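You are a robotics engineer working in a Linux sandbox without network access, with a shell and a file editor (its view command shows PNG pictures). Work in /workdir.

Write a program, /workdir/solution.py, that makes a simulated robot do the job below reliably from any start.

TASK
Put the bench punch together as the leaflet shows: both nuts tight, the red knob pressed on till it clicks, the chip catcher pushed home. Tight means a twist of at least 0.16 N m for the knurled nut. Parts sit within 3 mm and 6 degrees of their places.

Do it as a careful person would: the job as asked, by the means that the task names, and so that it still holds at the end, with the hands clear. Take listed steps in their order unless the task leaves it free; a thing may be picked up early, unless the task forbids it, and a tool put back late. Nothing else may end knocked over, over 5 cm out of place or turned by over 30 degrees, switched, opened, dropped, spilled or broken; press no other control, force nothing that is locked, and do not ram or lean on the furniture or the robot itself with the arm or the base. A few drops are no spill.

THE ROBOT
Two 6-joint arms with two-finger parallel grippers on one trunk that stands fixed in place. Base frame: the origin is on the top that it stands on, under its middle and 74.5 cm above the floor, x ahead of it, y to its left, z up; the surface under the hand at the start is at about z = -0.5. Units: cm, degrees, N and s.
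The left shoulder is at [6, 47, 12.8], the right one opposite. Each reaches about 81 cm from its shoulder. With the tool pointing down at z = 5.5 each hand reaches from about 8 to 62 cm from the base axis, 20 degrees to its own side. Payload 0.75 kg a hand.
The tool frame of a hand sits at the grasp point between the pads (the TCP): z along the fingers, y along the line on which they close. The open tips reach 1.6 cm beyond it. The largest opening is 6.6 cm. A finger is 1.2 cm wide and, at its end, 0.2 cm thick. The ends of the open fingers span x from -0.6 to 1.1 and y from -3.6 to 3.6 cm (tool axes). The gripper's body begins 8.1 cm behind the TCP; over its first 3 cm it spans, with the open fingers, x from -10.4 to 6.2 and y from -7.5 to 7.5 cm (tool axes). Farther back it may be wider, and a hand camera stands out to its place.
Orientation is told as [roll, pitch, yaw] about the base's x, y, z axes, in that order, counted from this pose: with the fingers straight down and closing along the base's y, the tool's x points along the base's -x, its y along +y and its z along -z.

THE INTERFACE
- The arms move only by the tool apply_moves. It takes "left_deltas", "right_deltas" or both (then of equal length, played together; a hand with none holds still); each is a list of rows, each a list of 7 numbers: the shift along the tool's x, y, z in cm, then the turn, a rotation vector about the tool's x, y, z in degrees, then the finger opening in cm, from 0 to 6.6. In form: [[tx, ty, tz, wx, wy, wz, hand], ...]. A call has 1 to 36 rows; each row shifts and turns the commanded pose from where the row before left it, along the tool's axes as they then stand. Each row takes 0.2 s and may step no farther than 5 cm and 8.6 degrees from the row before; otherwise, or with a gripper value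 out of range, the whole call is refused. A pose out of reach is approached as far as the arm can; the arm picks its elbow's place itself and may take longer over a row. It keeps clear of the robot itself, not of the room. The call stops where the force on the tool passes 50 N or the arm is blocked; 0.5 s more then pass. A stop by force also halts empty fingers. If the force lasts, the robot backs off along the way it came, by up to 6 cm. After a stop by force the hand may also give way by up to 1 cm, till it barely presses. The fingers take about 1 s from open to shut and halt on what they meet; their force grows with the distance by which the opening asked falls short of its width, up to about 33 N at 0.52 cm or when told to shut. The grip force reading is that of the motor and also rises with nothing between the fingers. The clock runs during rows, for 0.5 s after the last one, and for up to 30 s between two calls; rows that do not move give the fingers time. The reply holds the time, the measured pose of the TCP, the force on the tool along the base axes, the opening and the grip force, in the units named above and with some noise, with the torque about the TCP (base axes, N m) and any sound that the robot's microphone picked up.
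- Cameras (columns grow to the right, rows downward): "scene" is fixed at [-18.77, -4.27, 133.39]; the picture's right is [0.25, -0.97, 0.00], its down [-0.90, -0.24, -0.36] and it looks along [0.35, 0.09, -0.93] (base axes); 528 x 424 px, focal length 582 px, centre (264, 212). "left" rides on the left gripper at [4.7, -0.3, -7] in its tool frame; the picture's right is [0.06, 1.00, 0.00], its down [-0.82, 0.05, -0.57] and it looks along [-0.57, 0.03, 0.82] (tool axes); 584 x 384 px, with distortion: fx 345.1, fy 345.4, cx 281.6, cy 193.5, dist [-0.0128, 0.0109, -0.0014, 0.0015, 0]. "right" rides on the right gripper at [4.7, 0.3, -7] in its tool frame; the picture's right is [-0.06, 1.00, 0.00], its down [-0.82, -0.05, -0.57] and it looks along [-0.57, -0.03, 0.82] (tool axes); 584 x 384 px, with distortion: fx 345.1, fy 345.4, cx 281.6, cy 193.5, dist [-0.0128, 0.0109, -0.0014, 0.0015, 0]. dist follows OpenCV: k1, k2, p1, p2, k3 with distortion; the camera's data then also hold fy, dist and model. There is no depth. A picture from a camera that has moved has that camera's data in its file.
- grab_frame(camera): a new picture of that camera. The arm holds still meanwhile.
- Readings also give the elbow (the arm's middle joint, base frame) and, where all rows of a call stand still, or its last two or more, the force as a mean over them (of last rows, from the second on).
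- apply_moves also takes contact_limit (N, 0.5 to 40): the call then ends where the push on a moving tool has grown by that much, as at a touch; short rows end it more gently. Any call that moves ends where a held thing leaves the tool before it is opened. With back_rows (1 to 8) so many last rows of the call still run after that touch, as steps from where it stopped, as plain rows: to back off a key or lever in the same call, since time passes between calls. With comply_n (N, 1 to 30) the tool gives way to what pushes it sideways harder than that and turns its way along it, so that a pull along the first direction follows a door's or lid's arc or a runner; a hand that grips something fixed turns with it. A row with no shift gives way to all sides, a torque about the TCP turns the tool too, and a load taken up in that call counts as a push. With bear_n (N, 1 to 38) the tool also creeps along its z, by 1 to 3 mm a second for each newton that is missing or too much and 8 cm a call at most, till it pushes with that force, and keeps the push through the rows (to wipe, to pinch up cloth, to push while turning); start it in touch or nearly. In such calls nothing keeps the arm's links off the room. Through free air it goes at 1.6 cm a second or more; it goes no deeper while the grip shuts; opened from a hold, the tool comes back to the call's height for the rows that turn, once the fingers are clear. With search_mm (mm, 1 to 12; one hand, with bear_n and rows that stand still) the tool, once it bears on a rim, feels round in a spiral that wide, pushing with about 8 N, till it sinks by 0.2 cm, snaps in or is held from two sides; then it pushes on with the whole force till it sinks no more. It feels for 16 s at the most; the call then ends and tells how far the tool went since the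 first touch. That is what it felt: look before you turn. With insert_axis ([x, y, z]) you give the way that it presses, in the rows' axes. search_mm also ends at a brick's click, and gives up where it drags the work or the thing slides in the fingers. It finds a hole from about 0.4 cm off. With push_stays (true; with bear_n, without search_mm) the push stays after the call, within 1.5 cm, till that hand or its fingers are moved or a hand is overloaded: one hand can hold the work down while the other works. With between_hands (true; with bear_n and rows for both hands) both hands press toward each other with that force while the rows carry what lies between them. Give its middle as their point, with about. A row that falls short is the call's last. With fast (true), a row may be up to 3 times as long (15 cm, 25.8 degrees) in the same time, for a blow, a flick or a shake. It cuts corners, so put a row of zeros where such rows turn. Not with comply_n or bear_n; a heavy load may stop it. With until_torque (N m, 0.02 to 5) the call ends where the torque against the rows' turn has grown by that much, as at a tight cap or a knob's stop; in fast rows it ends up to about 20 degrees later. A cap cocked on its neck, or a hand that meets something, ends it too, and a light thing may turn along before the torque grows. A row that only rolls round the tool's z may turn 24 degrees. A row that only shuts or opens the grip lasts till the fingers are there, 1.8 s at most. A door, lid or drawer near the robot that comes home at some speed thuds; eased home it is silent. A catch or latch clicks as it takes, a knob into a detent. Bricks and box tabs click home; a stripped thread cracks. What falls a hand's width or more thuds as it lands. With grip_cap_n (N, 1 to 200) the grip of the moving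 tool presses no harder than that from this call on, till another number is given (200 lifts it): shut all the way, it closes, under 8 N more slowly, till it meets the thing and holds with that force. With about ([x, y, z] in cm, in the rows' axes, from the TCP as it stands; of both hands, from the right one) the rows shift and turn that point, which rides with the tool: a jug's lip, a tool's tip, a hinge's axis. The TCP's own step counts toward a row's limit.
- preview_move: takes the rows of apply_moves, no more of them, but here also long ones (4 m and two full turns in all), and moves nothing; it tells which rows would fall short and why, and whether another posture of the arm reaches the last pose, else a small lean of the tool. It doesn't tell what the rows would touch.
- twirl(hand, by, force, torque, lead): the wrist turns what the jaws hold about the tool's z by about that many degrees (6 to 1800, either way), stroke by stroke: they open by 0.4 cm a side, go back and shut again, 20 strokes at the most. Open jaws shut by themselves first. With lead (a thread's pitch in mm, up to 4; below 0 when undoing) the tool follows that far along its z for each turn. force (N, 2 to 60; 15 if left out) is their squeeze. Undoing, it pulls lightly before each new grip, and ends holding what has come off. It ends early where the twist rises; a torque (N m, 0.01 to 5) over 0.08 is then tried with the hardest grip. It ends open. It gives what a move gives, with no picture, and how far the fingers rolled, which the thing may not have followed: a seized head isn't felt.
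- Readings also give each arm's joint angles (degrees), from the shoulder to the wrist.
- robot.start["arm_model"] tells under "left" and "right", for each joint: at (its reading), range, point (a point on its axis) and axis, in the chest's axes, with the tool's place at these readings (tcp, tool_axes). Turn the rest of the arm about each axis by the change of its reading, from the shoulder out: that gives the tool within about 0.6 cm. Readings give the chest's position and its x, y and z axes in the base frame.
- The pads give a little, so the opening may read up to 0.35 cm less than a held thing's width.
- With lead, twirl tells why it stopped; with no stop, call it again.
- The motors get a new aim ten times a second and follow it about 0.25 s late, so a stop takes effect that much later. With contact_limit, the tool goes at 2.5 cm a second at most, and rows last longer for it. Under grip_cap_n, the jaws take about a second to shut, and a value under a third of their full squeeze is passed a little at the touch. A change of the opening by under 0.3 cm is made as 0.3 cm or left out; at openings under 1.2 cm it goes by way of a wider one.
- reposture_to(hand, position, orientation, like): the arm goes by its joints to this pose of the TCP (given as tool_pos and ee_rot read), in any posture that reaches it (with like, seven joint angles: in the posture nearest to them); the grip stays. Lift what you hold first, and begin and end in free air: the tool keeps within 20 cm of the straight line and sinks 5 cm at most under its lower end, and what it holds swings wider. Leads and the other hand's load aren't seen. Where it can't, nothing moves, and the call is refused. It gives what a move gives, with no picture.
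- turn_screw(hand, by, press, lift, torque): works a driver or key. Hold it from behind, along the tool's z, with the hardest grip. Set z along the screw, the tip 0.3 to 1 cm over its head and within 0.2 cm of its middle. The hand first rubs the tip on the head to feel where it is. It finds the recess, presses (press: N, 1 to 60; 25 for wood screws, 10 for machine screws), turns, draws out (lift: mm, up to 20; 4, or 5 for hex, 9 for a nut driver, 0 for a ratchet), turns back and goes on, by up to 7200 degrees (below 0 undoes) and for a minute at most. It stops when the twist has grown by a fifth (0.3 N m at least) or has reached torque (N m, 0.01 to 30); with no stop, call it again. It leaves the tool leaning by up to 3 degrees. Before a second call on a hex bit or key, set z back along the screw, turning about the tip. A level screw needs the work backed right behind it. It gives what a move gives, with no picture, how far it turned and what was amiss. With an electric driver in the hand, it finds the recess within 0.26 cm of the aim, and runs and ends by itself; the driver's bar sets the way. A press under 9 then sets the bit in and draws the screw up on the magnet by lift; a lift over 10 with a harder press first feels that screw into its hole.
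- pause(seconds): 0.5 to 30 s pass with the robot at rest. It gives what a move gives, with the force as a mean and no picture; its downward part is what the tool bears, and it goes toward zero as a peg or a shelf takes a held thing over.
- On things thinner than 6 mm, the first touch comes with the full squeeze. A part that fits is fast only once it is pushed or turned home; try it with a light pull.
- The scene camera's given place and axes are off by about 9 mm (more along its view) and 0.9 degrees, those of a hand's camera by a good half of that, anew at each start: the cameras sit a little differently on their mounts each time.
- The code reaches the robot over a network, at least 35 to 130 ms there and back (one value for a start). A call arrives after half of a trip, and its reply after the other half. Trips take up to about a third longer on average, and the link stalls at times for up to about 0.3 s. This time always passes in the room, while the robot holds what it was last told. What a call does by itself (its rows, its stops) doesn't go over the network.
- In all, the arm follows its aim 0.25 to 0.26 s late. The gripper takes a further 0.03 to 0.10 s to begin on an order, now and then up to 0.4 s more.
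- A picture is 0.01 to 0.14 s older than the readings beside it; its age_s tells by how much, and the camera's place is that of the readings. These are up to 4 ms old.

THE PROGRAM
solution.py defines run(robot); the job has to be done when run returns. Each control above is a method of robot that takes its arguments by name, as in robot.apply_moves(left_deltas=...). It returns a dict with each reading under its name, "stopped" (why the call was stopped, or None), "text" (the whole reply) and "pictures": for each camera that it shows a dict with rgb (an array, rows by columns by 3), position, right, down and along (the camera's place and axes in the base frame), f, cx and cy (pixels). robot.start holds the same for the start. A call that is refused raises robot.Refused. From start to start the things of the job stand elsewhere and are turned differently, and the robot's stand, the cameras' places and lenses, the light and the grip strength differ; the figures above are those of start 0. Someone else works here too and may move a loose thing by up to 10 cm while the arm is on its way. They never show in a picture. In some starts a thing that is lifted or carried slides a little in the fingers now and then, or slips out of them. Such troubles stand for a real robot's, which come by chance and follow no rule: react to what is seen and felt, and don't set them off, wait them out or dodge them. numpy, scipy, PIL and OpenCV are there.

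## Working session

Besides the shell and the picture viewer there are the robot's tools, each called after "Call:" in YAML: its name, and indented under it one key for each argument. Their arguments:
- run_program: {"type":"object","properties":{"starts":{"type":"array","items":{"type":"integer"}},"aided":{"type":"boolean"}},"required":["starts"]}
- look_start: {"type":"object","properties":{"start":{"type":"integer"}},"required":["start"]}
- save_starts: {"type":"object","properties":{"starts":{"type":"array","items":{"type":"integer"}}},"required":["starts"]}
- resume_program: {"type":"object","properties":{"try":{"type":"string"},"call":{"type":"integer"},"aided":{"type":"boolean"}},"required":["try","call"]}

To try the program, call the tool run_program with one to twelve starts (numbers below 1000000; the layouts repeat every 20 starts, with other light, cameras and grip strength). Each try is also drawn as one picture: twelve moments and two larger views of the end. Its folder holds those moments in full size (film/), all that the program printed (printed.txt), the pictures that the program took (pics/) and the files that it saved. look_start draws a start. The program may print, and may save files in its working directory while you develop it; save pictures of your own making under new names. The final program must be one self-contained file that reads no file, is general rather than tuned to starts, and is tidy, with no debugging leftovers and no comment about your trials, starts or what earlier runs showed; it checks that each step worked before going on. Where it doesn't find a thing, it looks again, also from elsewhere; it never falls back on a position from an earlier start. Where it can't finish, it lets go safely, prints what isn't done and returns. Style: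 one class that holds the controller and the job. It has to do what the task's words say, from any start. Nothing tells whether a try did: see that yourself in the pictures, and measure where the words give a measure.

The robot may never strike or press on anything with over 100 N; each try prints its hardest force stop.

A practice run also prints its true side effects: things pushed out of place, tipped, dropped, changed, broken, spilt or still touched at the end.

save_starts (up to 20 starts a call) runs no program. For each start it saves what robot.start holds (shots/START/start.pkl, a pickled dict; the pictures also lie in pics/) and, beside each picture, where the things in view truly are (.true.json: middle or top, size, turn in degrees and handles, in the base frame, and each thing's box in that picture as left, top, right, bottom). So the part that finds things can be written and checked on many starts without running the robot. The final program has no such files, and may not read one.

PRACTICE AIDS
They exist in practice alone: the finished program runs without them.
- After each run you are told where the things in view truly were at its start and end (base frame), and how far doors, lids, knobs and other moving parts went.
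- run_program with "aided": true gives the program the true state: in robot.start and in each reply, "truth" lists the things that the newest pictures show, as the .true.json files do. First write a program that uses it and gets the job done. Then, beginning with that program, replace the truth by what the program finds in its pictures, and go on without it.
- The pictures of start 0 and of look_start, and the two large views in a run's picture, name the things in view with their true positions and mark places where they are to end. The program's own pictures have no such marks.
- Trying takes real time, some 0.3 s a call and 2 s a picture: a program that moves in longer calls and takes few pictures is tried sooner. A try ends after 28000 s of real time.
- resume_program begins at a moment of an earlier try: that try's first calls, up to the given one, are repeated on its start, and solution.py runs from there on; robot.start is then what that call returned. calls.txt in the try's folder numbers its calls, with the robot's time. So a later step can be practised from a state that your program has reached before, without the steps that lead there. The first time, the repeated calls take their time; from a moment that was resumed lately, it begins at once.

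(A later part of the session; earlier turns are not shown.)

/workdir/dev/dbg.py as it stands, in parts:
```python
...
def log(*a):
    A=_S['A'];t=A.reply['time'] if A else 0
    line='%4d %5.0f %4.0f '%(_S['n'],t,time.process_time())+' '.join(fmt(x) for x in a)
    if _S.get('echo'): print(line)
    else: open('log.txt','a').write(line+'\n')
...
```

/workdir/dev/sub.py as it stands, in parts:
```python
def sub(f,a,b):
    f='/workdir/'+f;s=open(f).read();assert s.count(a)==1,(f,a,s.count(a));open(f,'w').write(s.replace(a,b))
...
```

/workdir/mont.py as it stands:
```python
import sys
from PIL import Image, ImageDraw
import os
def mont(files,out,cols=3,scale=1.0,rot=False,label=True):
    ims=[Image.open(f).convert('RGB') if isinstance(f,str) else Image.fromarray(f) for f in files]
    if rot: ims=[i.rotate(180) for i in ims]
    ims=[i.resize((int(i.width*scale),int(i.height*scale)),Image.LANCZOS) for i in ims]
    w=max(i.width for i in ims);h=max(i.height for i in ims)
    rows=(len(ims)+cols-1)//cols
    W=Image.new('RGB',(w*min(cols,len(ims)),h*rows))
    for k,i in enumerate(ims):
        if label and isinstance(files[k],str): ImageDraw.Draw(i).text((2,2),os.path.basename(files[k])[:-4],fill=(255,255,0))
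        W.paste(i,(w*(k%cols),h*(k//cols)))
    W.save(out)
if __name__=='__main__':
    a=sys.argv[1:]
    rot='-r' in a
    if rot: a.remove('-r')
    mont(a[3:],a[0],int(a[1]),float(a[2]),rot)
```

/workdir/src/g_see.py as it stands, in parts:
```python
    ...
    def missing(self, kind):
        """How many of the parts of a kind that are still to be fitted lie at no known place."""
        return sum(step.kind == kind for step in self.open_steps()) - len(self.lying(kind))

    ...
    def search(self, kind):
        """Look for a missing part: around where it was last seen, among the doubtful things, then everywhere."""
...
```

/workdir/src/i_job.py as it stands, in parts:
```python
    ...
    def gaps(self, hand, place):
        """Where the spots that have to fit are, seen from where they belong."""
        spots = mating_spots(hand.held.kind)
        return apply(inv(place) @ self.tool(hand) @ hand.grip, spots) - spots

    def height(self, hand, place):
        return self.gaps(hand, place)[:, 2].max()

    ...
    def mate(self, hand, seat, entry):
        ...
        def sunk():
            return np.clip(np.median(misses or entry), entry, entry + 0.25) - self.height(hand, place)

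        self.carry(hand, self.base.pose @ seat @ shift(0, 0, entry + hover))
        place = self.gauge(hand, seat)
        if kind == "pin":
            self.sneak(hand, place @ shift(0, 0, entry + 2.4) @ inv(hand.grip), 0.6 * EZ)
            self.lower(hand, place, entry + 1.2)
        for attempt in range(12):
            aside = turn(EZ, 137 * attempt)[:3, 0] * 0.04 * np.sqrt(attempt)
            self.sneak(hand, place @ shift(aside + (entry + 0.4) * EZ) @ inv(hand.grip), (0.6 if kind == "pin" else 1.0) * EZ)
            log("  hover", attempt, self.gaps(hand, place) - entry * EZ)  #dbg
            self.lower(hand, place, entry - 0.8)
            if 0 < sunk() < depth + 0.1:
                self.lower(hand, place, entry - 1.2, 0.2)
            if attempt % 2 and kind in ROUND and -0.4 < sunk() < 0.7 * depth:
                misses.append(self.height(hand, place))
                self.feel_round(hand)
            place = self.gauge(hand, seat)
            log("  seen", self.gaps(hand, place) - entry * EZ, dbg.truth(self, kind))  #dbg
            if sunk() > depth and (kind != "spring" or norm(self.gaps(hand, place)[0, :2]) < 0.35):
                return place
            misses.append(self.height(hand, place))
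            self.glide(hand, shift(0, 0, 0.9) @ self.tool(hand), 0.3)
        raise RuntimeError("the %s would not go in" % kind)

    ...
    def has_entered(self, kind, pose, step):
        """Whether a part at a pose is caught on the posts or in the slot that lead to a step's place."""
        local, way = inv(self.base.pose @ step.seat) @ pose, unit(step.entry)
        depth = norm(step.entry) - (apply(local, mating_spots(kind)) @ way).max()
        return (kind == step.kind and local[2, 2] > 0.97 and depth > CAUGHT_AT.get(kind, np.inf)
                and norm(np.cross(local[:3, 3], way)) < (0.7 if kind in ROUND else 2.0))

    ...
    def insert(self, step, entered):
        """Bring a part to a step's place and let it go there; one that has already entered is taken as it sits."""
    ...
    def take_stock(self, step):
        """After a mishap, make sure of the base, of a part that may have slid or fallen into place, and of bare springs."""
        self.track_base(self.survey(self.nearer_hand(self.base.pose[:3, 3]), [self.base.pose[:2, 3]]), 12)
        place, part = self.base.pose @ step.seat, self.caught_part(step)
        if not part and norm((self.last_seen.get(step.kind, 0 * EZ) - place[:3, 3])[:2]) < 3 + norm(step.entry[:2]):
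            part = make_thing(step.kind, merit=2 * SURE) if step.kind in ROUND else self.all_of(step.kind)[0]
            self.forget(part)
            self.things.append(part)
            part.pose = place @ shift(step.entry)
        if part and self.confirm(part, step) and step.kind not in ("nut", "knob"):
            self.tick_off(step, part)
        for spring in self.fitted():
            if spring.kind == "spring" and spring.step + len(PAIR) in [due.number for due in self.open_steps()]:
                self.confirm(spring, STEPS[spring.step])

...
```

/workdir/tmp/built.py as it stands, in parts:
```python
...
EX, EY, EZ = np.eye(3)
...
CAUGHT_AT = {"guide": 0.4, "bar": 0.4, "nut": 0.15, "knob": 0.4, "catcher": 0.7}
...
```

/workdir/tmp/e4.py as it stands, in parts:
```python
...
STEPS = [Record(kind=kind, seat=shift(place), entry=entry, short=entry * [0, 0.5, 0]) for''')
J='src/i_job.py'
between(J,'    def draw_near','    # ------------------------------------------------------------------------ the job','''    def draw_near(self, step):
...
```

```bash
cd /workdir && cat dev/t_gap.py; cat > dev/t_lat.py <<'E'
import sys,re,glob,numpy as np,collections
res=collections.defaultdict(list)
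for f in sorted(glob.glob('runs/03[4-9]_*/log.txt')+glob.glob('runs/04*/log.txt')):
    L=open(f).read().splitlines(); kind=None; cur=None
    for i,l in enumerate(L):
        m=re.search(r'gripped (\w+)',l)
        if m: kind=m.group(1)
        def vec(l):
            s=l.split('TRUE')[0]; v=np.array([float(x) for x in re.findall(r'-?\d+\.\d+',s[s.index('['):])]).reshape(-1,3); return v
        if '  hover' in l: cur=dict(d=[],feel=False)
        elif cur is not None and '  down' in l: cur['d'].append(vec(l))
        elif cur is not None and 'first touch' in l: cur['feel']=True
        elif cur is not None and '  seen' in l:
            v=vec(l)
            nxt=next((x for x in L[i+1:] if re.search(r'hover|slide|stroke|confirm|TROUBLE',x)),'')
            ok='hover' not in nxt and 'TROUBLE' not in nxt
            res[kind,ok].append((np.hypot(*cur['d'][0][:,:2].T).max(),len(cur['d']),cur['feel'],np.hypot(*v[:,:2].T).max()))
            cur=None
for k in sorted(res):
    r=res[k]; print(k,len(r),'first down lat',np.round(np.percentile([x[0] for x in r],[50,90,100]),2),'seen',np.round(np.percentile([x[3] for x in r],[50,90,100]),2),'2nd push',[round(float(x[0]),2) for x in r if x[1]>1][:14])
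E
python3 dev/t_lat.py
```

```text
from v import *
import dbg
G=src();globals().update(G)
C=dbg.calls('/workdir/runs/'+sys.argv[1]);A=PunchAssembler(Still(C[0].get('first') or C[0]['reply']));S={c['n']:c for c in C}
for n in range(int(sys.argv[3]),int(sys.argv[4])+1):
    dbg.restore(A,pickle.loads(S[n+1]['state']));h=[h for h in A.hands if h.held][0];place=A.base.pose@STEPS[int(sys.argv[2])].seat
    print(n,S[n]['name'][:4],dbg.fmt(A.gaps(h,place)[:,2]),'pitch in hand %.1f'%(np.arctan2(h.grip[0,2],-h.grip[2,2])/DEG),'q',dbg.fmt(h.read),'lag',dbg.fmt(h.aim-h.read),dbg.fmt(apply(inv(h.grip),PADS)))
('bar', False) 1 first down lat [0.14 0.14 0.14] seen [0.12 0.12 0.12] 2nd push []
('bar', True) 10 first down lat [0.11 0.15 0.15] seen [0.1  0.19 0.25] 2nd push [0.11, 0.09, 0.11]
('bush', False) 6 first down lat [0.26 0.41 0.56] seen [0.25 0.95 1.16] 2nd push [0.56, 0.26, 0.25]
('bush', True) 24 first down lat [0.08 0.17 0.34] seen [0.08 0.16 0.36] 2nd push [0.09, 0.34, 0.14, 0.27]
('guide', False) 8 first down lat [0.29 0.38 0.43] seen [0.31 0.56 0.74] 2nd push [0.35, 0.3, 0.08, 0.14, 0.36]
('guide', True) 12 first down lat [0.07 0.13 0.26] seen [0.08 0.14 0.24] 2nd push [0.08, 0.02]
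('knob', False) 3 first down lat [0.2  0.38 0.42] seen [0.23 0.37 0.4 ] 2nd push []
('knob', True) 10 first down lat [0.1  0.19 0.2 ] seen [0.08 0.1  0.13] 2nd push [0.04]
('nut', False) 2 first down lat [0.09 0.12 0.12] seen [0.1  0.12 0.12] 2nd push []
('nut', True) 20 first down lat [0.07 0.14 0.18] seen [0.09 0.16 0.17] 2nd push [0.08]
('pin', False) 3 first down lat [0.44 0.47 0.48] seen [0.35 0.43 0.45] 2nd push [0.44]
('pin', True) 22 first down lat [0.07 0.17 0.46] seen [0.09 0.16 1.67] 2nd push [0.11, 0.46]
('spring', False) 32 first down lat [0.31 0.45 0.49] seen [0.4  0.69 2.01] 2nd push [0.4, 0.4, 0.12, 0.25, 0.35, 0.37, 0.18, 0.12, 0.19, 0.23, 0.25, 0.21, 0.31, 0.32]
('spring', True) 27 first down lat [0.14 0.21 0.27] seen [0.14 0.28 0.35] 2nd push [0.18, 0.07, 0.14, 0.21, 0.15, 0.16]
```

```bash
cd /workdir && awk '$1>=195 && $1<=345' runs/039_start55/log.txt | grep -vE "sneak|   base " | cut -c1-170
```

```text
 196   446   74   gripped spring 1.56 1.64
 198   449   74   in hand spring 0.66 45.21 True [0.01 0.03 -0.12 0.36 -2.33 -0.02]
 200   454   74   in hand spring 0.77 52.04 True [-0.01 -0.02 -0.01 -0.04 1.20 0.00]
 204   461   75   hover 0 [-0.05 -0.03 0.51]
 205   465   75   down -0.37 [-0.21 -0.31 0.37]
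 206   467   75   down -0.77 [-0.40 -0.56 0.23]
 207   467   75   in hand spring 0.54 34.28 True [0.01 -0.04 -0.06 0.71 1.91 -0.05]
 207   467   75   seen [-0.31 -0.43 -0.05] TRUE [-4.33 -0.46 7.40]t13 y-72 base [-0.29 -0.67 0.11]
 212   476   75   hover 1 [-0.00 0.06 0.21]
 213   480   75   down -0.37 [-0.12 -0.13 0.22]
 214   482   75   down -0.77 [-0.19 -0.30 0.22]
 215   482   75   in hand spring 0.59 39.27 True [0.02 0.01 -0.03 0.22 0.80 -0.01]
 215   482   75   seen [-0.24 -0.29 -0.23] TRUE [-4.22 -0.30 7.30]t13 y-72 base [-0.23 -0.64 0.11]
 220   491   75   hover 2 [-0.11 -0.06 0.16]
 221   494   75   down -0.37 [-0.16 -0.44 0.44]
 222   494   76   in hand spring 0.67 47.30 True [0.02 0.01 -0.03 0.71 0.31 -0.06]
 222   494   76   seen [-0.09 -0.40 0.01] TRUE [-4.13 -0.52 7.60]t12 y-73 base [-0.30 -0.63 0.11]
 227   503   76   hover 3 [0.00 0.18 0.36]
 228   507   76   down -0.37 [-0.12 -0.03 0.20]
 229   509   76   down -0.77 [-0.20 -0.25 0.20]
 230   509   76   in hand spring 0.74 50.94 True [0.09 0.04 -0.09 -0.30 0.99 0.04]
 230   509   76   seen [-0.19 -0.17 -0.15] TRUE [-4.22 -0.30 7.30]t12 y-73 base [-0.20 -0.64 0.11]
 235   518   76   hover 4 [-0.04 0.08 0.21]
 236   521   76   down -0.37 [-0.11 -0.16 0.26]
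 237   523   76   down -0.77 [-0.12 -0.21 0.25]
 238   523   77   in hand spring 0.71 48.96 True [0.02 -0.00 -0.03 -0.02 0.31 0.00]
 238   523   77   seen [-0.06 -0.13 -0.13] TRUE [-4.21 -0.19 7.30]t11 y-73 base [-0.23 -0.60 0.11]
 243   532   77   hover 5 [0.02 -0.17 0.52]
 244   536   77   down -0.37 [-0.12 -0.24 0.46]
 245   536   77   >> apply_moves None the right tool went since the first touch: [-0.19, 0.16, -0.18]
 246   553   77   in hand spring 0.60 41.00 True [0.03 -0.01 -0.07 0.46 -1.12 -0.05]
 246   553   77   seen [-0.02 -0.18 -0.14] TRUE [-4.03 -0.36 7.30]t15 y-73 base [-0.21 -0.64 0.11]
 251   562   77   hover 6 [-0.07 -0.04 0.40]
 252   566   77   down -0.37 [-0.13 -0.19 0.29]
 253   568   77   down -0.77 [-0.14 -0.21 0.28]
 254   568   77   in hand spring 0.61 41.43 True [0.02 0.01 -0.04 0.13 -0.38 -0.01]
 254   568   78   seen [-0.16 -0.19 -0.09] TRUE [-4.23 -0.35 7.30]t15 y-71 base [-0.18 -0.65 0.11]
 259   576   78   hover 7 [-0.25 -0.02 0.25]
 260   580   78   down -0.37 [-0.19 -0.16 0.35]
 261   582   78   down -0.77 [-0.18 -0.18 0.35]
 262   582   78   >> apply_moves None the right tool went since the first touch: [-0.37, 0.14, -0.01]
 263   599   78   in hand spring 0.67 45.34 True [-0.00 -0.00 -0.00 0.08 -0.15 -0.01]
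 263   599   78   seen [-0.01 -0.18 -0.06] TRUE [-4.03 -0.34 7.30]t16 y-71 base [-0.12 -0.66 0.11]
 268   608   78   hover 8 [0.25 0.04 0.49]
 269   612   78   down -0.37 [-0.01 -0.37 0.61]
 270   612   78   in hand spring 0.60 40.66 True [0.02 0.00 -0.02 -0.16 0.39 0.02]
 270   612   79   seen [-0.01 -0.36 0.18] TRUE [-3.94 -0.55 7.60]t16 y-71 base [-0.11 -0.65 0.11]
 275   621   79   hover 9 [-0.13 0.11 0.41]
 276   625   79   down -0.37 [-0.17 -0.13 0.37]
 277   627   79   down -0.77 [-0.17 -0.23 0.38]
 278   627   79   >> apply_moves None the right tool went since the first touch: [-0.28, 0.05, -0.01]
 279   644   79   in hand spring 0.68 45.99 True [0.02 0.00 -0.07 -0.17 -2.35 0.01]
 279   644   79   seen [0.01 -0.15 -0.04] TRUE [-4.04 -0.39 7.30]t16 y-69 base [-0.11 -0.67 0.11]
 284   653   79   hover 10 [0.10 -0.10 0.36]
 285   657   79   down -0.37 [-0.04 -0.19 0.44]
 286   657   79   in hand spring 0.68 45.99 True [0.01 0.00 -0.03 0.07 -0.24 -0.01]
 286   657   80   seen [-0.07 -0.19 0.03] TRUE [-4.04 -0.41 7.40]t19 y-70 base [-0.10 -0.66 0.11]
 291   666   80   hover 11 [-0.19 0.06 0.35]
 292   670   80   down -0.37 [-0.12 -0.08 0.45]
 293   670   80   >> apply_moves None the right tool went since the first touch: [0.45, -0.64, 0.13]
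 294   686   80   in hand spring 0.64 43.36 True [0.00 0.00 -0.02 0.15 0.10 -0.01]
 294   686   80   seen [-0.44 -0.19 0.19] TRUE [-4.62 -0.27 7.50]t19 y-68 base [-0.18 -0.54 0.11]
 295   688   80 TROUBLE 3 the spring would not go in
 296   688   80   >> preview_move None every row is in reach
 297   688   80   >> preview_move None every row is in reach
 298   688   80   >> preview_move None every row is in reach
 299   688   81   >> preview_move None every row is in reach
 300   688   81   >> preview_move None every row is in reach
 301   688   81   >> preview_move None every row is in reach
 302   688   81   >> preview_move None every row is in reach
 303   688   81   >> preview_move None every row is in reach
 304   688   81   >> preview_move None every row is in reach
 305   688   81   >> preview_move None every row is in reach
 306   688   81   >> preview_move None every row is in reach
 307   688   81   >> preview_move None every row is in reach
 308   688   81   >> preview_move None every row is in reach
 310   695   81   in hand spring 0.60 40.68 True [-0.01 -0.01 0.01 0.30 0.10 -0.03]
 320   715   84 inspect spring 2 spring 0.80 17.83 tilt 1.18 [15.04 -8.19 -0.67] [-0.06 -0.46 -0.44]
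 321   721   86 plan spring 0.55 r11:1.6 r10:0.2 [32.08 4.03]
 323   729   86   before grip 0.85 105.00 [0.03 0.01 -0.01 -0.00 -0.01 0.00]
 328   737   86   gripped spring 1.54 1.64
 330   740   86   in hand spring 0.68 47.00 True [0.00 0.01 -0.06 -0.27 -0.78 0.02]
 332   745   86   in hand spring 0.59 40.43 True [0.00 -0.01 -0.02 0.46 1.20 -0.04]
 336   752   87   hover 0 [0.24 0.05 0.25]
 337   756   87   down -0.37 [-0.06 -0.49 0.68]
 338   756   87   in hand spring 0.58 39.98 True [-0.00 -0.00 0.00 0.16 0.35 -0.01]
 338   756   87   seen [-0.06 -0.51 0.24] TRUE [-4.12 -0.32 7.60]t0 y-74 base [-0.24 -0.56 0.11]
 343   765   87   hover 1 [-0.04 -0.04 0.37]
 344   769   87   down -0.37 [-0.16 -0.27 0.60]
 345   771   87   down -0.77 [-0.34 -0.56 0.42]
```

```bash
cd /workdir && cat > tmp/e.py <<'E'
import sys; sys.path.insert(0,'dev')
from sub import *
f='src/i_job.py'
sub(f,'''            return np.clip(np.median(misses or entry), entry, entry + 0.25) - self.height(hand, place)
''','''            return np.clip(np.median(misses or entry), entry, entry + 0.25) - self.height(hand, place)

        def astray():
            return norm(self.gaps(hand, place)[:, :2], axis=1).max()
''')
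sub(f,'''            if 0 < sunk() < depth + 0.1:
''','''            if 0 < sunk() < depth + 0.1 and astray() < 0.35:
''')
sub(f,'''            if sunk() > depth and (kind != "spring" or norm(self.gaps(hand, place)[0, :2]) < 0.35):
''','''            if sunk() > depth and astray() < (0.35 if kind == "spring" else 0.6):
''')
sub(f,'''        if not part and norm((self.last_seen.get(step.kind, 0 * EZ) - place[:3, 3])[:2]) < 3 + norm(step.entry[:2]):
''','''        spot = self.last_seen.get(step.kind, place[:3, 3] * (self.missing(step.kind) > 0))
        if not part and norm((spot - place[:3, 3])[:2]) < 3 + norm(step.entry[:2]):
''')
E
cat dev/sub.py; python3 tmp/e.py; awk '$1>=735' runs/039_start56/log.txt | grep -vE "sneak|   base |preview" | tail -90 | cut -c1-190
```

```text
def sub(f,a,b):
    f='/workdir/'+f;s=open(f).read();assert s.count(a)==1,(f,a,s.count(a));open(f,'w').write(s.replace(a,b))
def between(f,a,b,new):
    f='/workdir/'+f;s=open(f).read();i=s.index(a);j=s.index(b,i) if b else len(s);open(f,'w').write(s[:i]+new+s[j:])
1256  1450  128   bear [-0.00 -0.00 -8.00] [2.30 3.10 12.70] [0.00 0.00 -0.01]
1257  1451  128   twist -0.15 -111.62 -112.82
1258  1452  128   twist 0.32 -110.82 -112.49
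1259  1452  128   twist 0.33 -110.02 -111.88
1260  1453  128   twist 0.32 -109.22 -111.21
1261  1454  128   twist 0.31 -108.42 -110.71
1262  1455  128   twist 0.36 -107.62 -109.59
1263  1456  128   twist 0.34 -106.82 -108.80
1264  1456  128   twist 0.36 -106.02 -107.91
1265  1457  128   twist 0.41 -105.22 -107.31
1266  1459  128   bear [0.00 0.00 0.00] [-4.20 -3.70 -4.10] [-0.01 0.00 0.01]
1267  1459  128   in hand nut 0.92 70.87 True [-0.03 -0.00 0.07 -0.58 0.56 -0.00]
1267  1459  128   stroke [-0.02 0.10 0.04] TRUE [-10.26 0.05 11.40]t0 y64 [10.17 -0.02 11.40]t0 y-84 base [-0.11 0.17 0.13]
1269  1462  128   back [-0.11 0.01 -0.03] 0.06
1270  1463  128   gripped nut 2.58 2.64
1271  1465  128   bear [-0.00 -0.00 -5.00] [0.90 1.60 12.70] [0.00 -0.01 -0.01]
1272  1465  128   >> apply_moves stopped in row 3 (right hand): the torque grew by the amount asked; the commanded pose is now the measured one stopped in row 3 (right hand): the torque grew
1273  1468  128   bear [-0.00 -0.00 -8.00] [4.20 7.10 14.00] [0.01 0.00 -0.01]
1274  1468  128   twist -0.09 -149.55 -150.98
1275  1469  128   twist 0.37 -148.75 -150.49
1276  1470  128   twist 0.41 -147.95 -149.90
1277  1471  128   twist 0.39 -147.15 -149.31
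1278  1472  128   twist 0.40 -146.35 -148.69
1279  1472  128   twist 0.39 -145.55 -147.59
1280  1473  128   twist 0.44 -144.75 -147.08
1281  1475  128   bear [0.00 0.00 0.00] [3.80 6.70 3.70] [-0.00 -0.00 -0.00]
1282  1475  128   in hand nut 0.94 71.59 True [0.01 0.03 0.00 -0.04 -0.10 -0.01]
1282  1475  128   stroke [-0.00 0.08 0.04] TRUE [-10.26 0.05 11.40]t0 y64 [10.17 -0.02 11.40]t0 y-88 base [-0.11 0.17 0.13]
1288  1484  130   trace 18:0.1 18:0.1 18:0.1 18:0.1 18:0.1
1288  1484  130 confirm nut 0.92 17.66 0.06 [0.04 0.03 0.03 -0.79 -0.20 0.00] TRUE [-10.26 0.03 11.40]t0 y64 [10.17 -0.00 11.40]t0 y-88 base [-0.16 0.15 0.13]
1288  1484  130 DONE 9 nut
1293  1500  130 inspect knob 2 knob 0.61 12.39 tilt 1.76 [21.42 13.82 -0.16] [0.03 -0.02 -0.03]
1294  1506  132 plan knob 0.79 l9:1.6 l9:0.4 [27.10 -6.08]
1296  1515  132   before grip 0.62 89.32 [0.04 -0.01 0.00 0.02 -0.02 -0.00]
1301  1524  132   gripped knob 4.23 4.36
1303  1526  132   in hand knob 0.67 76.05 True [-0.08 -0.01 -0.04 1.11 1.14 -0.08]
1305  1532  132   in hand knob 0.61 69.71 True [0.00 0.00 0.03 0.48 0.18 -0.04]
1310  1541  133   hover 0 [0.17 -0.02 0.74]
1311  1546  133   down 0.10 [0.14 -0.02 0.21]
1312  1546  133   in hand knob 0.68 77.71 True [-0.00 0.00 0.00 0.10 0.62 -0.01]
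1312  1546  133   seen [-0.02 0.03 -0.69] TRUE [0.07 -0.12 12.10]t1 y-73 base [-0.28 0.14 0.13]
1322  1564  134   bear [-0.00 -0.00 -10.00] [-3.40 8.20 11.20] [0.00 0.01 -0.04]
1323  1566  134   bear [-0.00 -0.00 -18.00] [-4.70 10.40 18.90] [-0.00 0.04 -0.03]
1324  1566  134   >> apply_moves None heard: snap
1324  1567  134   bear [-0.00 -0.00 -24.00] [-0.80 2.70 25.90] [-0.03 0.09 -0.09]
1325  1569  134   bear [0.00 0.00 0.00] [-0.80 2.20 1.90] [0.01 -0.07 0.04]
1330  1578  135   trace 20:0.1 20:0.1 20:0.1 20:0.1 20:0.1
1330  1578  135 confirm knob 0.74 20.15 0.10 [0.13 0.00 0.03 0.22 -1.30 0.00] TRUE [-0.03 -0.10 12.00]t0 y-73 base [-0.16 0.04 0.13]
1330  1578  135 DONE 10 knob
1331  1586  135 TROUBLE 11 there is no room for the hand at the catcher
1338  1605  139   trace -0:0.0 -0:1.3 -0:1.3 -0:1.2 -0:1.2
1338  1605  139 confirm catcher 0.00 -0.00 0.00 [-0.00 -0.00 0.00 0.00 0.00 0.00] TRUE  base [-0.18 0.10 0.13]
1340  1609  139   trace -0:0.0 -0:1.3 -0:1.3 -0:1.2 -0:1.2
1340  1609  139 confirm catcher 0.00 -0.00 0.00 [-0.00 -0.00 0.00 0.00 0.00 0.00] TRUE  base [-0.18 0.10 0.13]
1350  1622  152 flat catcher 0.69 [137.49 113.78 139.45 113.98 30.29 137.61] [18.28 31.84 -0.04]
1354  1638  152 inspect catcher 2 catcher 0.65 64.37 tilt 0.54 [18.31 31.87 -0.18] [0.03 0.02 -0.14]
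1362  1645  154 plan catcher 4.95 l0:1.6 l0:1.5 r19:2.1 r19:1.0 [12.39 10.04]
1364  1652  154   before grip 0.66 82.32 [0.01 0.14 -0.00 -0.02 0.01 -0.02]
1369  1660  154   gripped catcher 2.30 2.36
1371  1662  154   in hand catcher 0.47 52.20 True [-0.02 0.02 -0.15 -0.29 -2.28 -0.31]
1374  1672  154   in hand catcher 0.48 52.31 True [-0.01 -0.01 0.04 -0.83 -0.59 0.60]
1382  1689  155 inspect catcher 2 catcher 0.70 72.01 tilt 1.58 [9.10 11.92 -0.92] [0.03 -0.07 -0.02]
1383  1694  156 plan catcher 1.72 r18:1.9 r19:1.0 [29.42 -14.36]
1385  1703  156   before grip 0.44 78.67 [0.13 0.06 0.00 0.00 0.03 0.27]
1390  1711  156   gripped catcher 2.30 2.36
1392  1714  156   in hand catcher 0.52 57.35 True [-0.08 -0.03 0.08 0.70 -0.24 0.74]
1395  1723  157   in hand catcher 0.66 72.74 True [-0.02 0.03 0.05 0.25 -0.49 0.13]
1403  1742  159   helper 0 [-0.06 3.62 3.76]
1404  1744  159   bear [-0.00 -0.00 -14.00] [0.90 -3.60 17.00] [0.00 -0.01 0.00]
1412  1759  159   drive 0 0.87 [0.10 0.03 0.03] [-4.90 -9.70 4.00] [0.00 0.00 -0.01] [3.00 -4.70 28.90]
1413  1761  159   drive 0 0.86 [0.09 0.03 0.03] [-4.80 -10.70 1.50] [0.00 0.00 -0.01] [2.40 -2.90 30.20]
1414  1762  159   drive 3 0.49 [0.02 0.00 0.10] [-2.80 -10.60 0.10] [0.00 0.00 -0.01] [0.30 2.80 32.60]
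1415  1764  159   drive 3 0.49 [0.02 0.00 0.10] [-3.90 -11.30 1.20] [0.00 0.00 -0.01] [4.20 -1.10 33.70]
1417  1768  159   drive 0 5.64 [0.05 0.01 -0.11] [2.50 -3.50 0.70] [0.00 0.01 -0.00] [4.40 -5.10 32.00]
1418  1770  159   drive 3 5.23 [0.06 0.02 -0.05] [-2.30 -9.30 -0.10] [0.00 0.01 -0.00] [1.40 1.40 33.20]
1419  1771  159   drive 3 4.90 [0.08 0.02 -0.02] [-3.20 -11.50 0.60] [0.00 0.01 -0.00] [0.30 1.80 33.00]
1420  1773  159   drive 3 4.64 [0.09 0.03 0.00] [-4.00 -11.50 -1.50] [0.00 0.01 -0.00] [-0.20 2.50 33.10]
1421  1775  159   drive 6 3.99 [0.01 0.00 0.08] [-1.60 -11.10 -2.60] [-0.00 0.00 -0.00] [0.10 5.00 32.00]
1422  1777  159   drive 6 3.31 [-0.02 -0.01 0.08] [-3.10 -11.30 -0.10] [0.00 0.01 -0.00] [1.20 1.80 31.50]
1423  1778  159   drive 6 2.61 [-0.05 -0.01 0.06] [-2.30 -11.70 -0.20] [0.00 0.01 -0.00] [1.80 1.00 31.40]
1424  1780  159   drive 6 1.97 [0.03 0.01 0.08] [-1.70 -11.20 0.40] [0.00 0.01 -0.00] [1.70 0.60 31.50]
1425  1782  159   drive 6 1.27 [-0.00 -0.00 0.09] [-2.70 -12.50 -1.30] [0.00 0.01 -0.00] [1.30 1.40 31.50]
1426  1784  159   drive 6 0.91 [0.02 0.00 0.10] [-5.10 -17.10 4.30] [-0.01 0.01 -0.00] [0.90 3.50 33.40]
1427  1786  159   drive 6 0.87 [0.02 0.01 0.11] [-4.50 -18.80 5.80] [-0.01 0.01 -0.01] [0.50 4.80 33.40]
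1428  1787  159   drive 9 0.77 [-0.08 -0.02 0.09] [-4.00 -21.70 4.10] [-0.02 0.01 -0.01] [0.20 6.30 32.70]
1430  1789  159   slid [-0.08 -0.11 0.09 -0.30 0.75 -0.23] TRUE [-0.01 -2.28 1.60]t1 y16 base [-0.26 0.03 0.13]
1431  1791  159   bear [0.00 0.00 0.00] [2.60 -3.20 0.70] [-0.01 -0.01 0.01]
1439  1808  161   trace 39:0.1 39:0.1 37:0.1 31:0.2 40:0.2
1439  1808  161 confirm catcher 0.72 39.09 0.12 [-0.01 0.14 -0.01 1.66 0.51 0.11] TRUE [-0.01 -2.28 1.60]t1 y16 base [-0.15 0.08 0.13]
1439  1808  161 DONE 11 catcher
```

```bash
cd /workdir && awk '$1>=68 && $1<=110' runs/039_start58/log.txt | grep -vE "   base |preview|spot" | cut -c1-260
```

```text
  68   149   62 plan bush 0.41 r0:1.6 r0:0.1 [24.17 -6.31]
  70   155   62   before grip 0.89 97.74 [-0.01 0.03 0.00 -0.02 -0.00 0.00]
  74   162   62     sneak 3 [-0.04 -0.08 -0.05] [0.19 -0.07 0.24 -0.32 0.18 -0.21]
  75   163   62   gripped bush 2.07 2.18
  77   166   62   in hand bush 0.95 65.73 True [-0.02 0.02 0.02 -0.27 -0.29 -0.00]
  78   166   62   >> apply_moves stopped in row 11 (right hand): the held thing left the tool; the commanded pose is now the measured one stopped in row 11 (right hand): the held thing left the tool; the commanded pose is now the measured one
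  78   170   62 TROUBLE 0 the right arm was stopped on its way
  84   180   65   trace -1:0.3 -3:0.4 -2:0.4 -3:0.4 -3:0.3
  84   180   65 confirm bush 0.33 -1.42 0.26 [0.00 0.06 -0.26 3.16 0.85 0.00] TRUE [-1.45 -1.96 4.40]t90 y-105 base [0.20 -0.35 0.16]
  86   184   66   trace -4:0.3 -9:0.7 -6:0.3 -6:0.3 -8:0.4
  86   184   66 confirm bush 0.28 -3.65 0.30 [-0.02 0.05 -0.30 1.44 1.29 -0.01] TRUE [-1.45 -1.96 4.40]t90 y-105 base [0.20 -0.34 0.16]
 100   208   72 inspect bush 2 bush 0.86 16.99 tilt 90.27 [40.68 -19.36 -0.01] [-0.07 -0.03 -0.03]
 106   214   75 plan bush 7.07 r0:1.6 r0:1.6 r49:3.4 r40:1.7 [13.69 -21.60]
 108   221   75   before grip 0.83 118.85 [-0.02 0.04 0.00 -0.00 -0.02 -0.00]
```

```bash
cd /workdir && grep -E " flat | spot |leaflet|bench" runs/039_start56/log.txt | cut -c1-200; for s in 52 53 54 55 57 58 59; do grep -E " flat catcher" runs/039_start$s/log.txt | cut -c1-200; done; cat dev/v.py | sed -n 1,200p | grep -n "def "; cat dev/ov.py
```

```text
  13    30    5 leaflet 0.99 97.30 [45.33 -7.47 -0.51]
  44    83    9 leaflet 1.00 103.74 [45.44 -7.34 -0.50]
  62   106   14 flat parts board 0.79 [381.48 -15.47 -1.38 -101.36 -78.58 -162.81] [28.70 -29.87 -1.00]
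  62   106   18 flat bar 0.85 [178.98 -32.59 -42.92 -60.75 -65.09 -67.10] [31.54 22.47 0.88]
  62   106   29 flat catcher 0.66 [114.50 114.43 96.63 49.23 0.00 114.11] [18.33 31.80 -0.15]
  62   106   32 flat bar board 0.65 [86.37 107.78 -48.29 -40.98 -84.20 -106.94] [29.33 22.50 -0.97]
  62   106   38 flat guide 0.74 [126.96 102.48 -41.99 -51.34 -44.15 -0.00] [39.15 22.37 0.80]
  62   106   39 bench [0.25 0.16 -0.18 -0.43 -0.28 -0.73] [0.99 0.48 -0.36 -2.85 -0.31 -1.63] -1.03 [27.08 -5.83] 15.40
  62   106   42 spot 9.93 [31.25 -23.25] ('spring', 35, 0.78)
  62   106   43 spot 9.16 [15.75 -30.00] ('spring', 34, 0.81)
  62   106   45 spot 5.84 [22.50 -34.00] ('pin', 32, 0.89)
  62   106   46 spot 5.67 [35.25 -23.75] ('bush', 26, 0.86)
  62   106   48 spot 5.00 [33.50 -32.75] ('pin', 28, 0.77)
  62   106   49 spot 5.00 [17.00 -25.00] ('nut', 32, 0.89)
  62   106   51 spot 4.98 [23.25 -22.75] ('bush', 24, 0.82)
  62   106   54 spot 3.93 [21.00 15.75] ('knob', 39, 0.76)
  62   106   55 spot 3.66 [23.75 13.50] ('knob', 6, 0.56)
  62   106   57 spot 3.41 [17.50 -29.00] ('nut', 10, 0.58)
  62   106   58 spot 2.17 [20.00 -36.00] ('nut', 29, 0.9)
1350  1622  152 flat catcher 0.69 [137.49 113.78 139.45 113.98 30.29 137.61] [18.28 31.84 -0.04]
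  63   110   29 flat catcher 0.69 [146.45 8.85 75.71 127.35 50.27 22.24] [27.88 23.56 0.12]
  62   104   27 flat catcher 0.69 [119.75 133.68 106.69 -41.84 103.59 66.17] [19.48 29.48 0.58]
  64   111   32 flat catcher 0.71 [207.07 207.47 1.89 39.00 65.26 13.06] [16.95 32.60 -0.24]
  63   110   28 flat catcher 0.66 [124.25 -29.52 123.42 -0.83 -21.35 0.00] [23.24 34.31 0.14]
  62   105   28 flat catcher 0.67 [108.17 128.27 112.44 17.62 -14.11 2.44] [24.45 33.71 -0.24]
  63   107   31 flat catcher 0.77 [229.85 230.14 -0.00 231.57 229.40 -0.00] [25.61 34.80 -0.31]
  62   107   27 flat catcher 0.64 [84.71 84.13 81.79 47.47 7.22 10.04] [28.26 41.43 0.01]
6:def load(n,k=0):
8:def show(ims,cols=3,scale=1.0,rot=True,out='/workdir/tmp/a.png',gamma=0.7,labels=None):
16:def src():
21:def draw(view,pix,box=None,zoom=2,colors=((255,0,0),(0,255,0),(0,255,255),(255,0,255),(255,255,0))):
35:    def __init__(s,start): s.start=start
36:def at(run,n,G):
42:def replay(run,G,upto=None):
51:        def __missing__(s,n):
62:def closeups(run):
71:def crop(A,G,v,p,pix=(),size=5.5,out=200):
"""ov.py run n n n ... : hand pictures at or just before these calls, with the model as it stood right after"""
from v import *
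import dbg
G=src();globals().update(G);ims=[];lab=[];run=None;zoom=1.2;cols=2
for a in sys.argv[1:]:
    if a[0]=='z': zoom=float(a[1:]);cols=max(1,int(1500/584/zoom));continue
    if '_' in a: run=a;A,V,C=replay(run,G);continue
    n=max(k for k in V.idx if k<=int(a));v=V[n]
    c=([c for c in C if c['n']==n+1] or C[-1:])[0];dbg.restore(A,pickle.loads(c['state']))
    cam=A.camera(v);P=[(t,cam@t.pose) for t in A.things if t.pose is not None]
    if v.hand.held: P.append((v.hand.held,v.hand.mount@v.hand.grip))
    v.blockers=[(t,inv(p)) for t,p in P]
    ims.append(draw(v,[visible_edges(v,t,p)[1] for t,p in P[::-1]],zoom=zoom));lab.append(run[-2:]+':%d'%n)
show(ims,cols,1,labels=lab,gamma=0.6)
```

```bash
cd /workdir && cat > tmp/e.py <<'E'
import sys; sys.path.insert(0,'dev')
from sub import *
f='src/i_job.py'
sub(f,'''local[2, 2] > 0.97 and depth > CAUGHT_AT.get(kind, np.inf)
''','''local[2, 2] > 0.97 and CAUGHT_AT.get(kind, np.inf) < depth < norm(step.entry) + 1.2
''')
E
python3 tmp/e.py; awk '$1>=780' runs/039_start59/log.txt | grep -vE "sneak|   base |preview" | cut -c1-190
```

```text
 782  1628  128 inspect catcher 2 catcher 0.67 65.25 tilt 1.65 [28.35 41.30 0.23] [0.12 -0.15 0.24]
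 783  1632  129 plan catcher 1.78 l18:2.0 l19:1.1 [36.46 8.34]
 786  1646  129   before grip 0.47 88.34 [0.05 -0.17 0.00 -0.05 -0.00 -1.53]
 791  1654  129   gripped catcher 2.29 2.36
 793  1657  130   in hand catcher 0.48 52.16 True [0.10 0.01 0.06 -0.26 -0.25 -0.38]
 795  1662  130   in hand catcher 0.56 59.40 True [-0.01 0.02 0.00 0.06 -0.39 0.28]
 803  1687  132   helper 0 [-0.04 3.81 3.83]
 804  1689  132   bear [-0.00 -0.00 -14.00] [1.40 3.50 17.50] [0.01 -0.01 -0.00]
 812  1704  132   drive 0 0.92 [0.16 -0.12 0.58] [0.10 3.60 4.20] [-0.01 -0.01 -0.00] [2.10 6.50 28.20]
 813  1706  132   drive 0 0.87 [0.15 -0.11 0.55] [-3.00 7.80 5.10] [-0.01 -0.01 -0.01] [0.80 6.40 32.50]
 814  1708  132   drive 3 0.47 [0.11 -0.09 0.51] [3.50 3.20 4.20] [-0.00 -0.01 -0.01] [-2.10 -0.70 33.50]
 815  1709  132   drive 3 0.43 [0.11 -0.09 0.51] [-0.50 7.40 3.20] [-0.00 -0.01 -0.01] [-3.90 -0.60 33.00]
 817  1713  132   drive 0 5.48 [0.04 -0.03 0.08] [-0.90 4.50 4.40] [-0.01 0.00 0.00] [0.10 3.40 30.70]
 818  1715  132   drive 3 5.16 [0.05 -0.04 0.09] [2.50 4.60 -1.90] [-0.00 -0.01 0.00] [-2.30 -0.40 31.70]
 819  1716  132   drive 3 4.78 [0.04 -0.03 0.14] [-1.10 8.90 -1.40] [0.00 -0.00 -0.01] [-4.00 -3.10 31.70]
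 820  1718  132   drive 3 4.45 [0.04 -0.03 0.13] [-0.80 7.80 -2.90] [0.00 -0.00 0.00] [-4.40 -3.00 32.00]
 821  1720  132   drive 3 4.22 [0.04 -0.03 0.19] [-1.60 8.90 -3.30] [0.00 -0.00 0.00] [-4.00 -2.50 32.30]
 822  1722  132   drive 6 3.23 [0.05 -0.04 0.18] [-1.20 9.70 -3.20] [0.00 -0.00 -0.01] [-6.00 -4.00 31.80]
 823  1724  132   drive 6 2.21 [-0.02 0.02 0.19] [1.90 6.80 -2.30] [0.01 -0.00 -0.01] [-5.20 -3.50 30.90]
 824  1725  132   drive 6 1.09 [0.02 -0.02 0.17] [-1.20 8.60 -1.50] [0.01 -0.00 0.00] [-3.90 -1.40 31.60]
 825  1727  132   drive 6 0.85 [0.05 -0.04 0.21] [-3.00 16.00 -1.80] [0.01 -0.00 0.00] [-5.40 -1.00 32.20]
 826  1729  132   drive 9 0.83 [0.05 -0.04 0.20] [2.40 14.80 -1.60] [0.02 0.00 -0.01] [-6.70 -3.60 33.80]
 828  1731  132   slid [-0.07 -0.14 0.20 -0.75 -0.44 0.50] TRUE [-0.05 -2.20 1.70]t1 y142 base [-0.29 0.22 0.04]
 829  1733  132   bear [0.00 0.00 0.00] [2.70 3.50 -0.80] [0.00 -0.00 0.02]
 837  1752  134   trace 51:0.3 51:0.3 35:0.2 22:0.2 34:0.2
 837  1752  134 confirm catcher 0.76 51.28 0.27 [-0.10 -0.19 -0.24 -8.06 0.89 0.75] TRUE [-0.05 -2.20 1.60]t0 y142 base [-0.35 0.04 0.04]
 839  1755  137   trace 74:0.3 73:0.3 50:0.2 34:0.2 76:0.3
 839  1755  137 confirm catcher 0.75 73.59 0.29 [-0.13 -0.18 -0.25 -8.06 1.28 1.07] TRUE [-0.05 -2.20 1.60]t0 y142 base [-0.34 0.04 0.04]
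 839  1755  137 TROUBLE 11 the catcher does not sit right
 845  1769  141   trace 28:0.4 17:0.2 15:0.2 34:0.4 13:0.2
 845  1769  141 confirm catcher 0.60 27.94 0.35 [-0.09 -0.11 -0.33 -7.12 -0.54 -0.36] TRUE [-0.06 -2.20 1.60]t0 y142 base [-0.34 0.11 0.04]
 847  1772  144   trace 53:0.4 53:0.4 54:0.4 43:0.2 51:0.4
 847  1772  144 confirm catcher 0.65 53.05 0.38 [-0.11 -0.14 -0.36 -8.48 -0.05 -0.08] TRUE [-0.05 -2.20 1.60]t0 y142 base [-0.34 0.09 0.04]
 850  1786  144   before grip 0.64 84.75 [0.03 -0.09 -0.01 -0.04 0.02 0.49]
 855  1794  144   gripped catcher 2.29 2.36
 856  1794  144   in hand catcher 0.59 49.25 True [0.04 0.00 -0.03 0.07 -2.25 -0.19]
 863  1813  146   helper 0 [-0.13 3.77 3.71]
 864  1815  147   bear [-0.00 -0.00 -14.00] [-1.00 -3.00 15.90] [0.01 -0.01 -0.01]
 865  1816  147   drive 0 0.78 [-0.01 0.01 0.04] [0.60 2.60 3.50] [-0.01 0.00 -0.01] [-2.80 -2.40 28.00]
 866  1818  147   drive 3 0.79 [-0.01 0.00 0.04] [-0.90 12.30 0.60] [-0.00 -0.00 -0.01] [-5.30 -6.10 27.10]
 868  1820  147   slid [0.02 -0.11 -0.02 -1.02 0.24 -0.34] TRUE [-0.05 -2.20 1.60]t2 y142 base [-0.36 0.17 0.04]
 869  1822  147   bear [0.00 0.00 0.00] [-3.20 -4.30 -2.30] [-0.06 -0.06 0.04]
 877  1841  149   trace 41:0.1 22:0.2 36:0.2 43:0.1 40:0.1
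 877  1841  149 confirm catcher 0.71 40.86 0.13 [-0.09 0.14 0.01 2.64 0.58 0.23] TRUE [-0.05 -2.20 1.60]t1 y142 base [-0.35 0.03 0.04]
 877  1841  149 DONE 11 catcher
```

```bash
cd /workdir && grep -n -A4 "^def span" src/a_math.py; cd dev && python3 ov.py z1.2 039_start59 835 837 839 847
```

```text
(no output)
```

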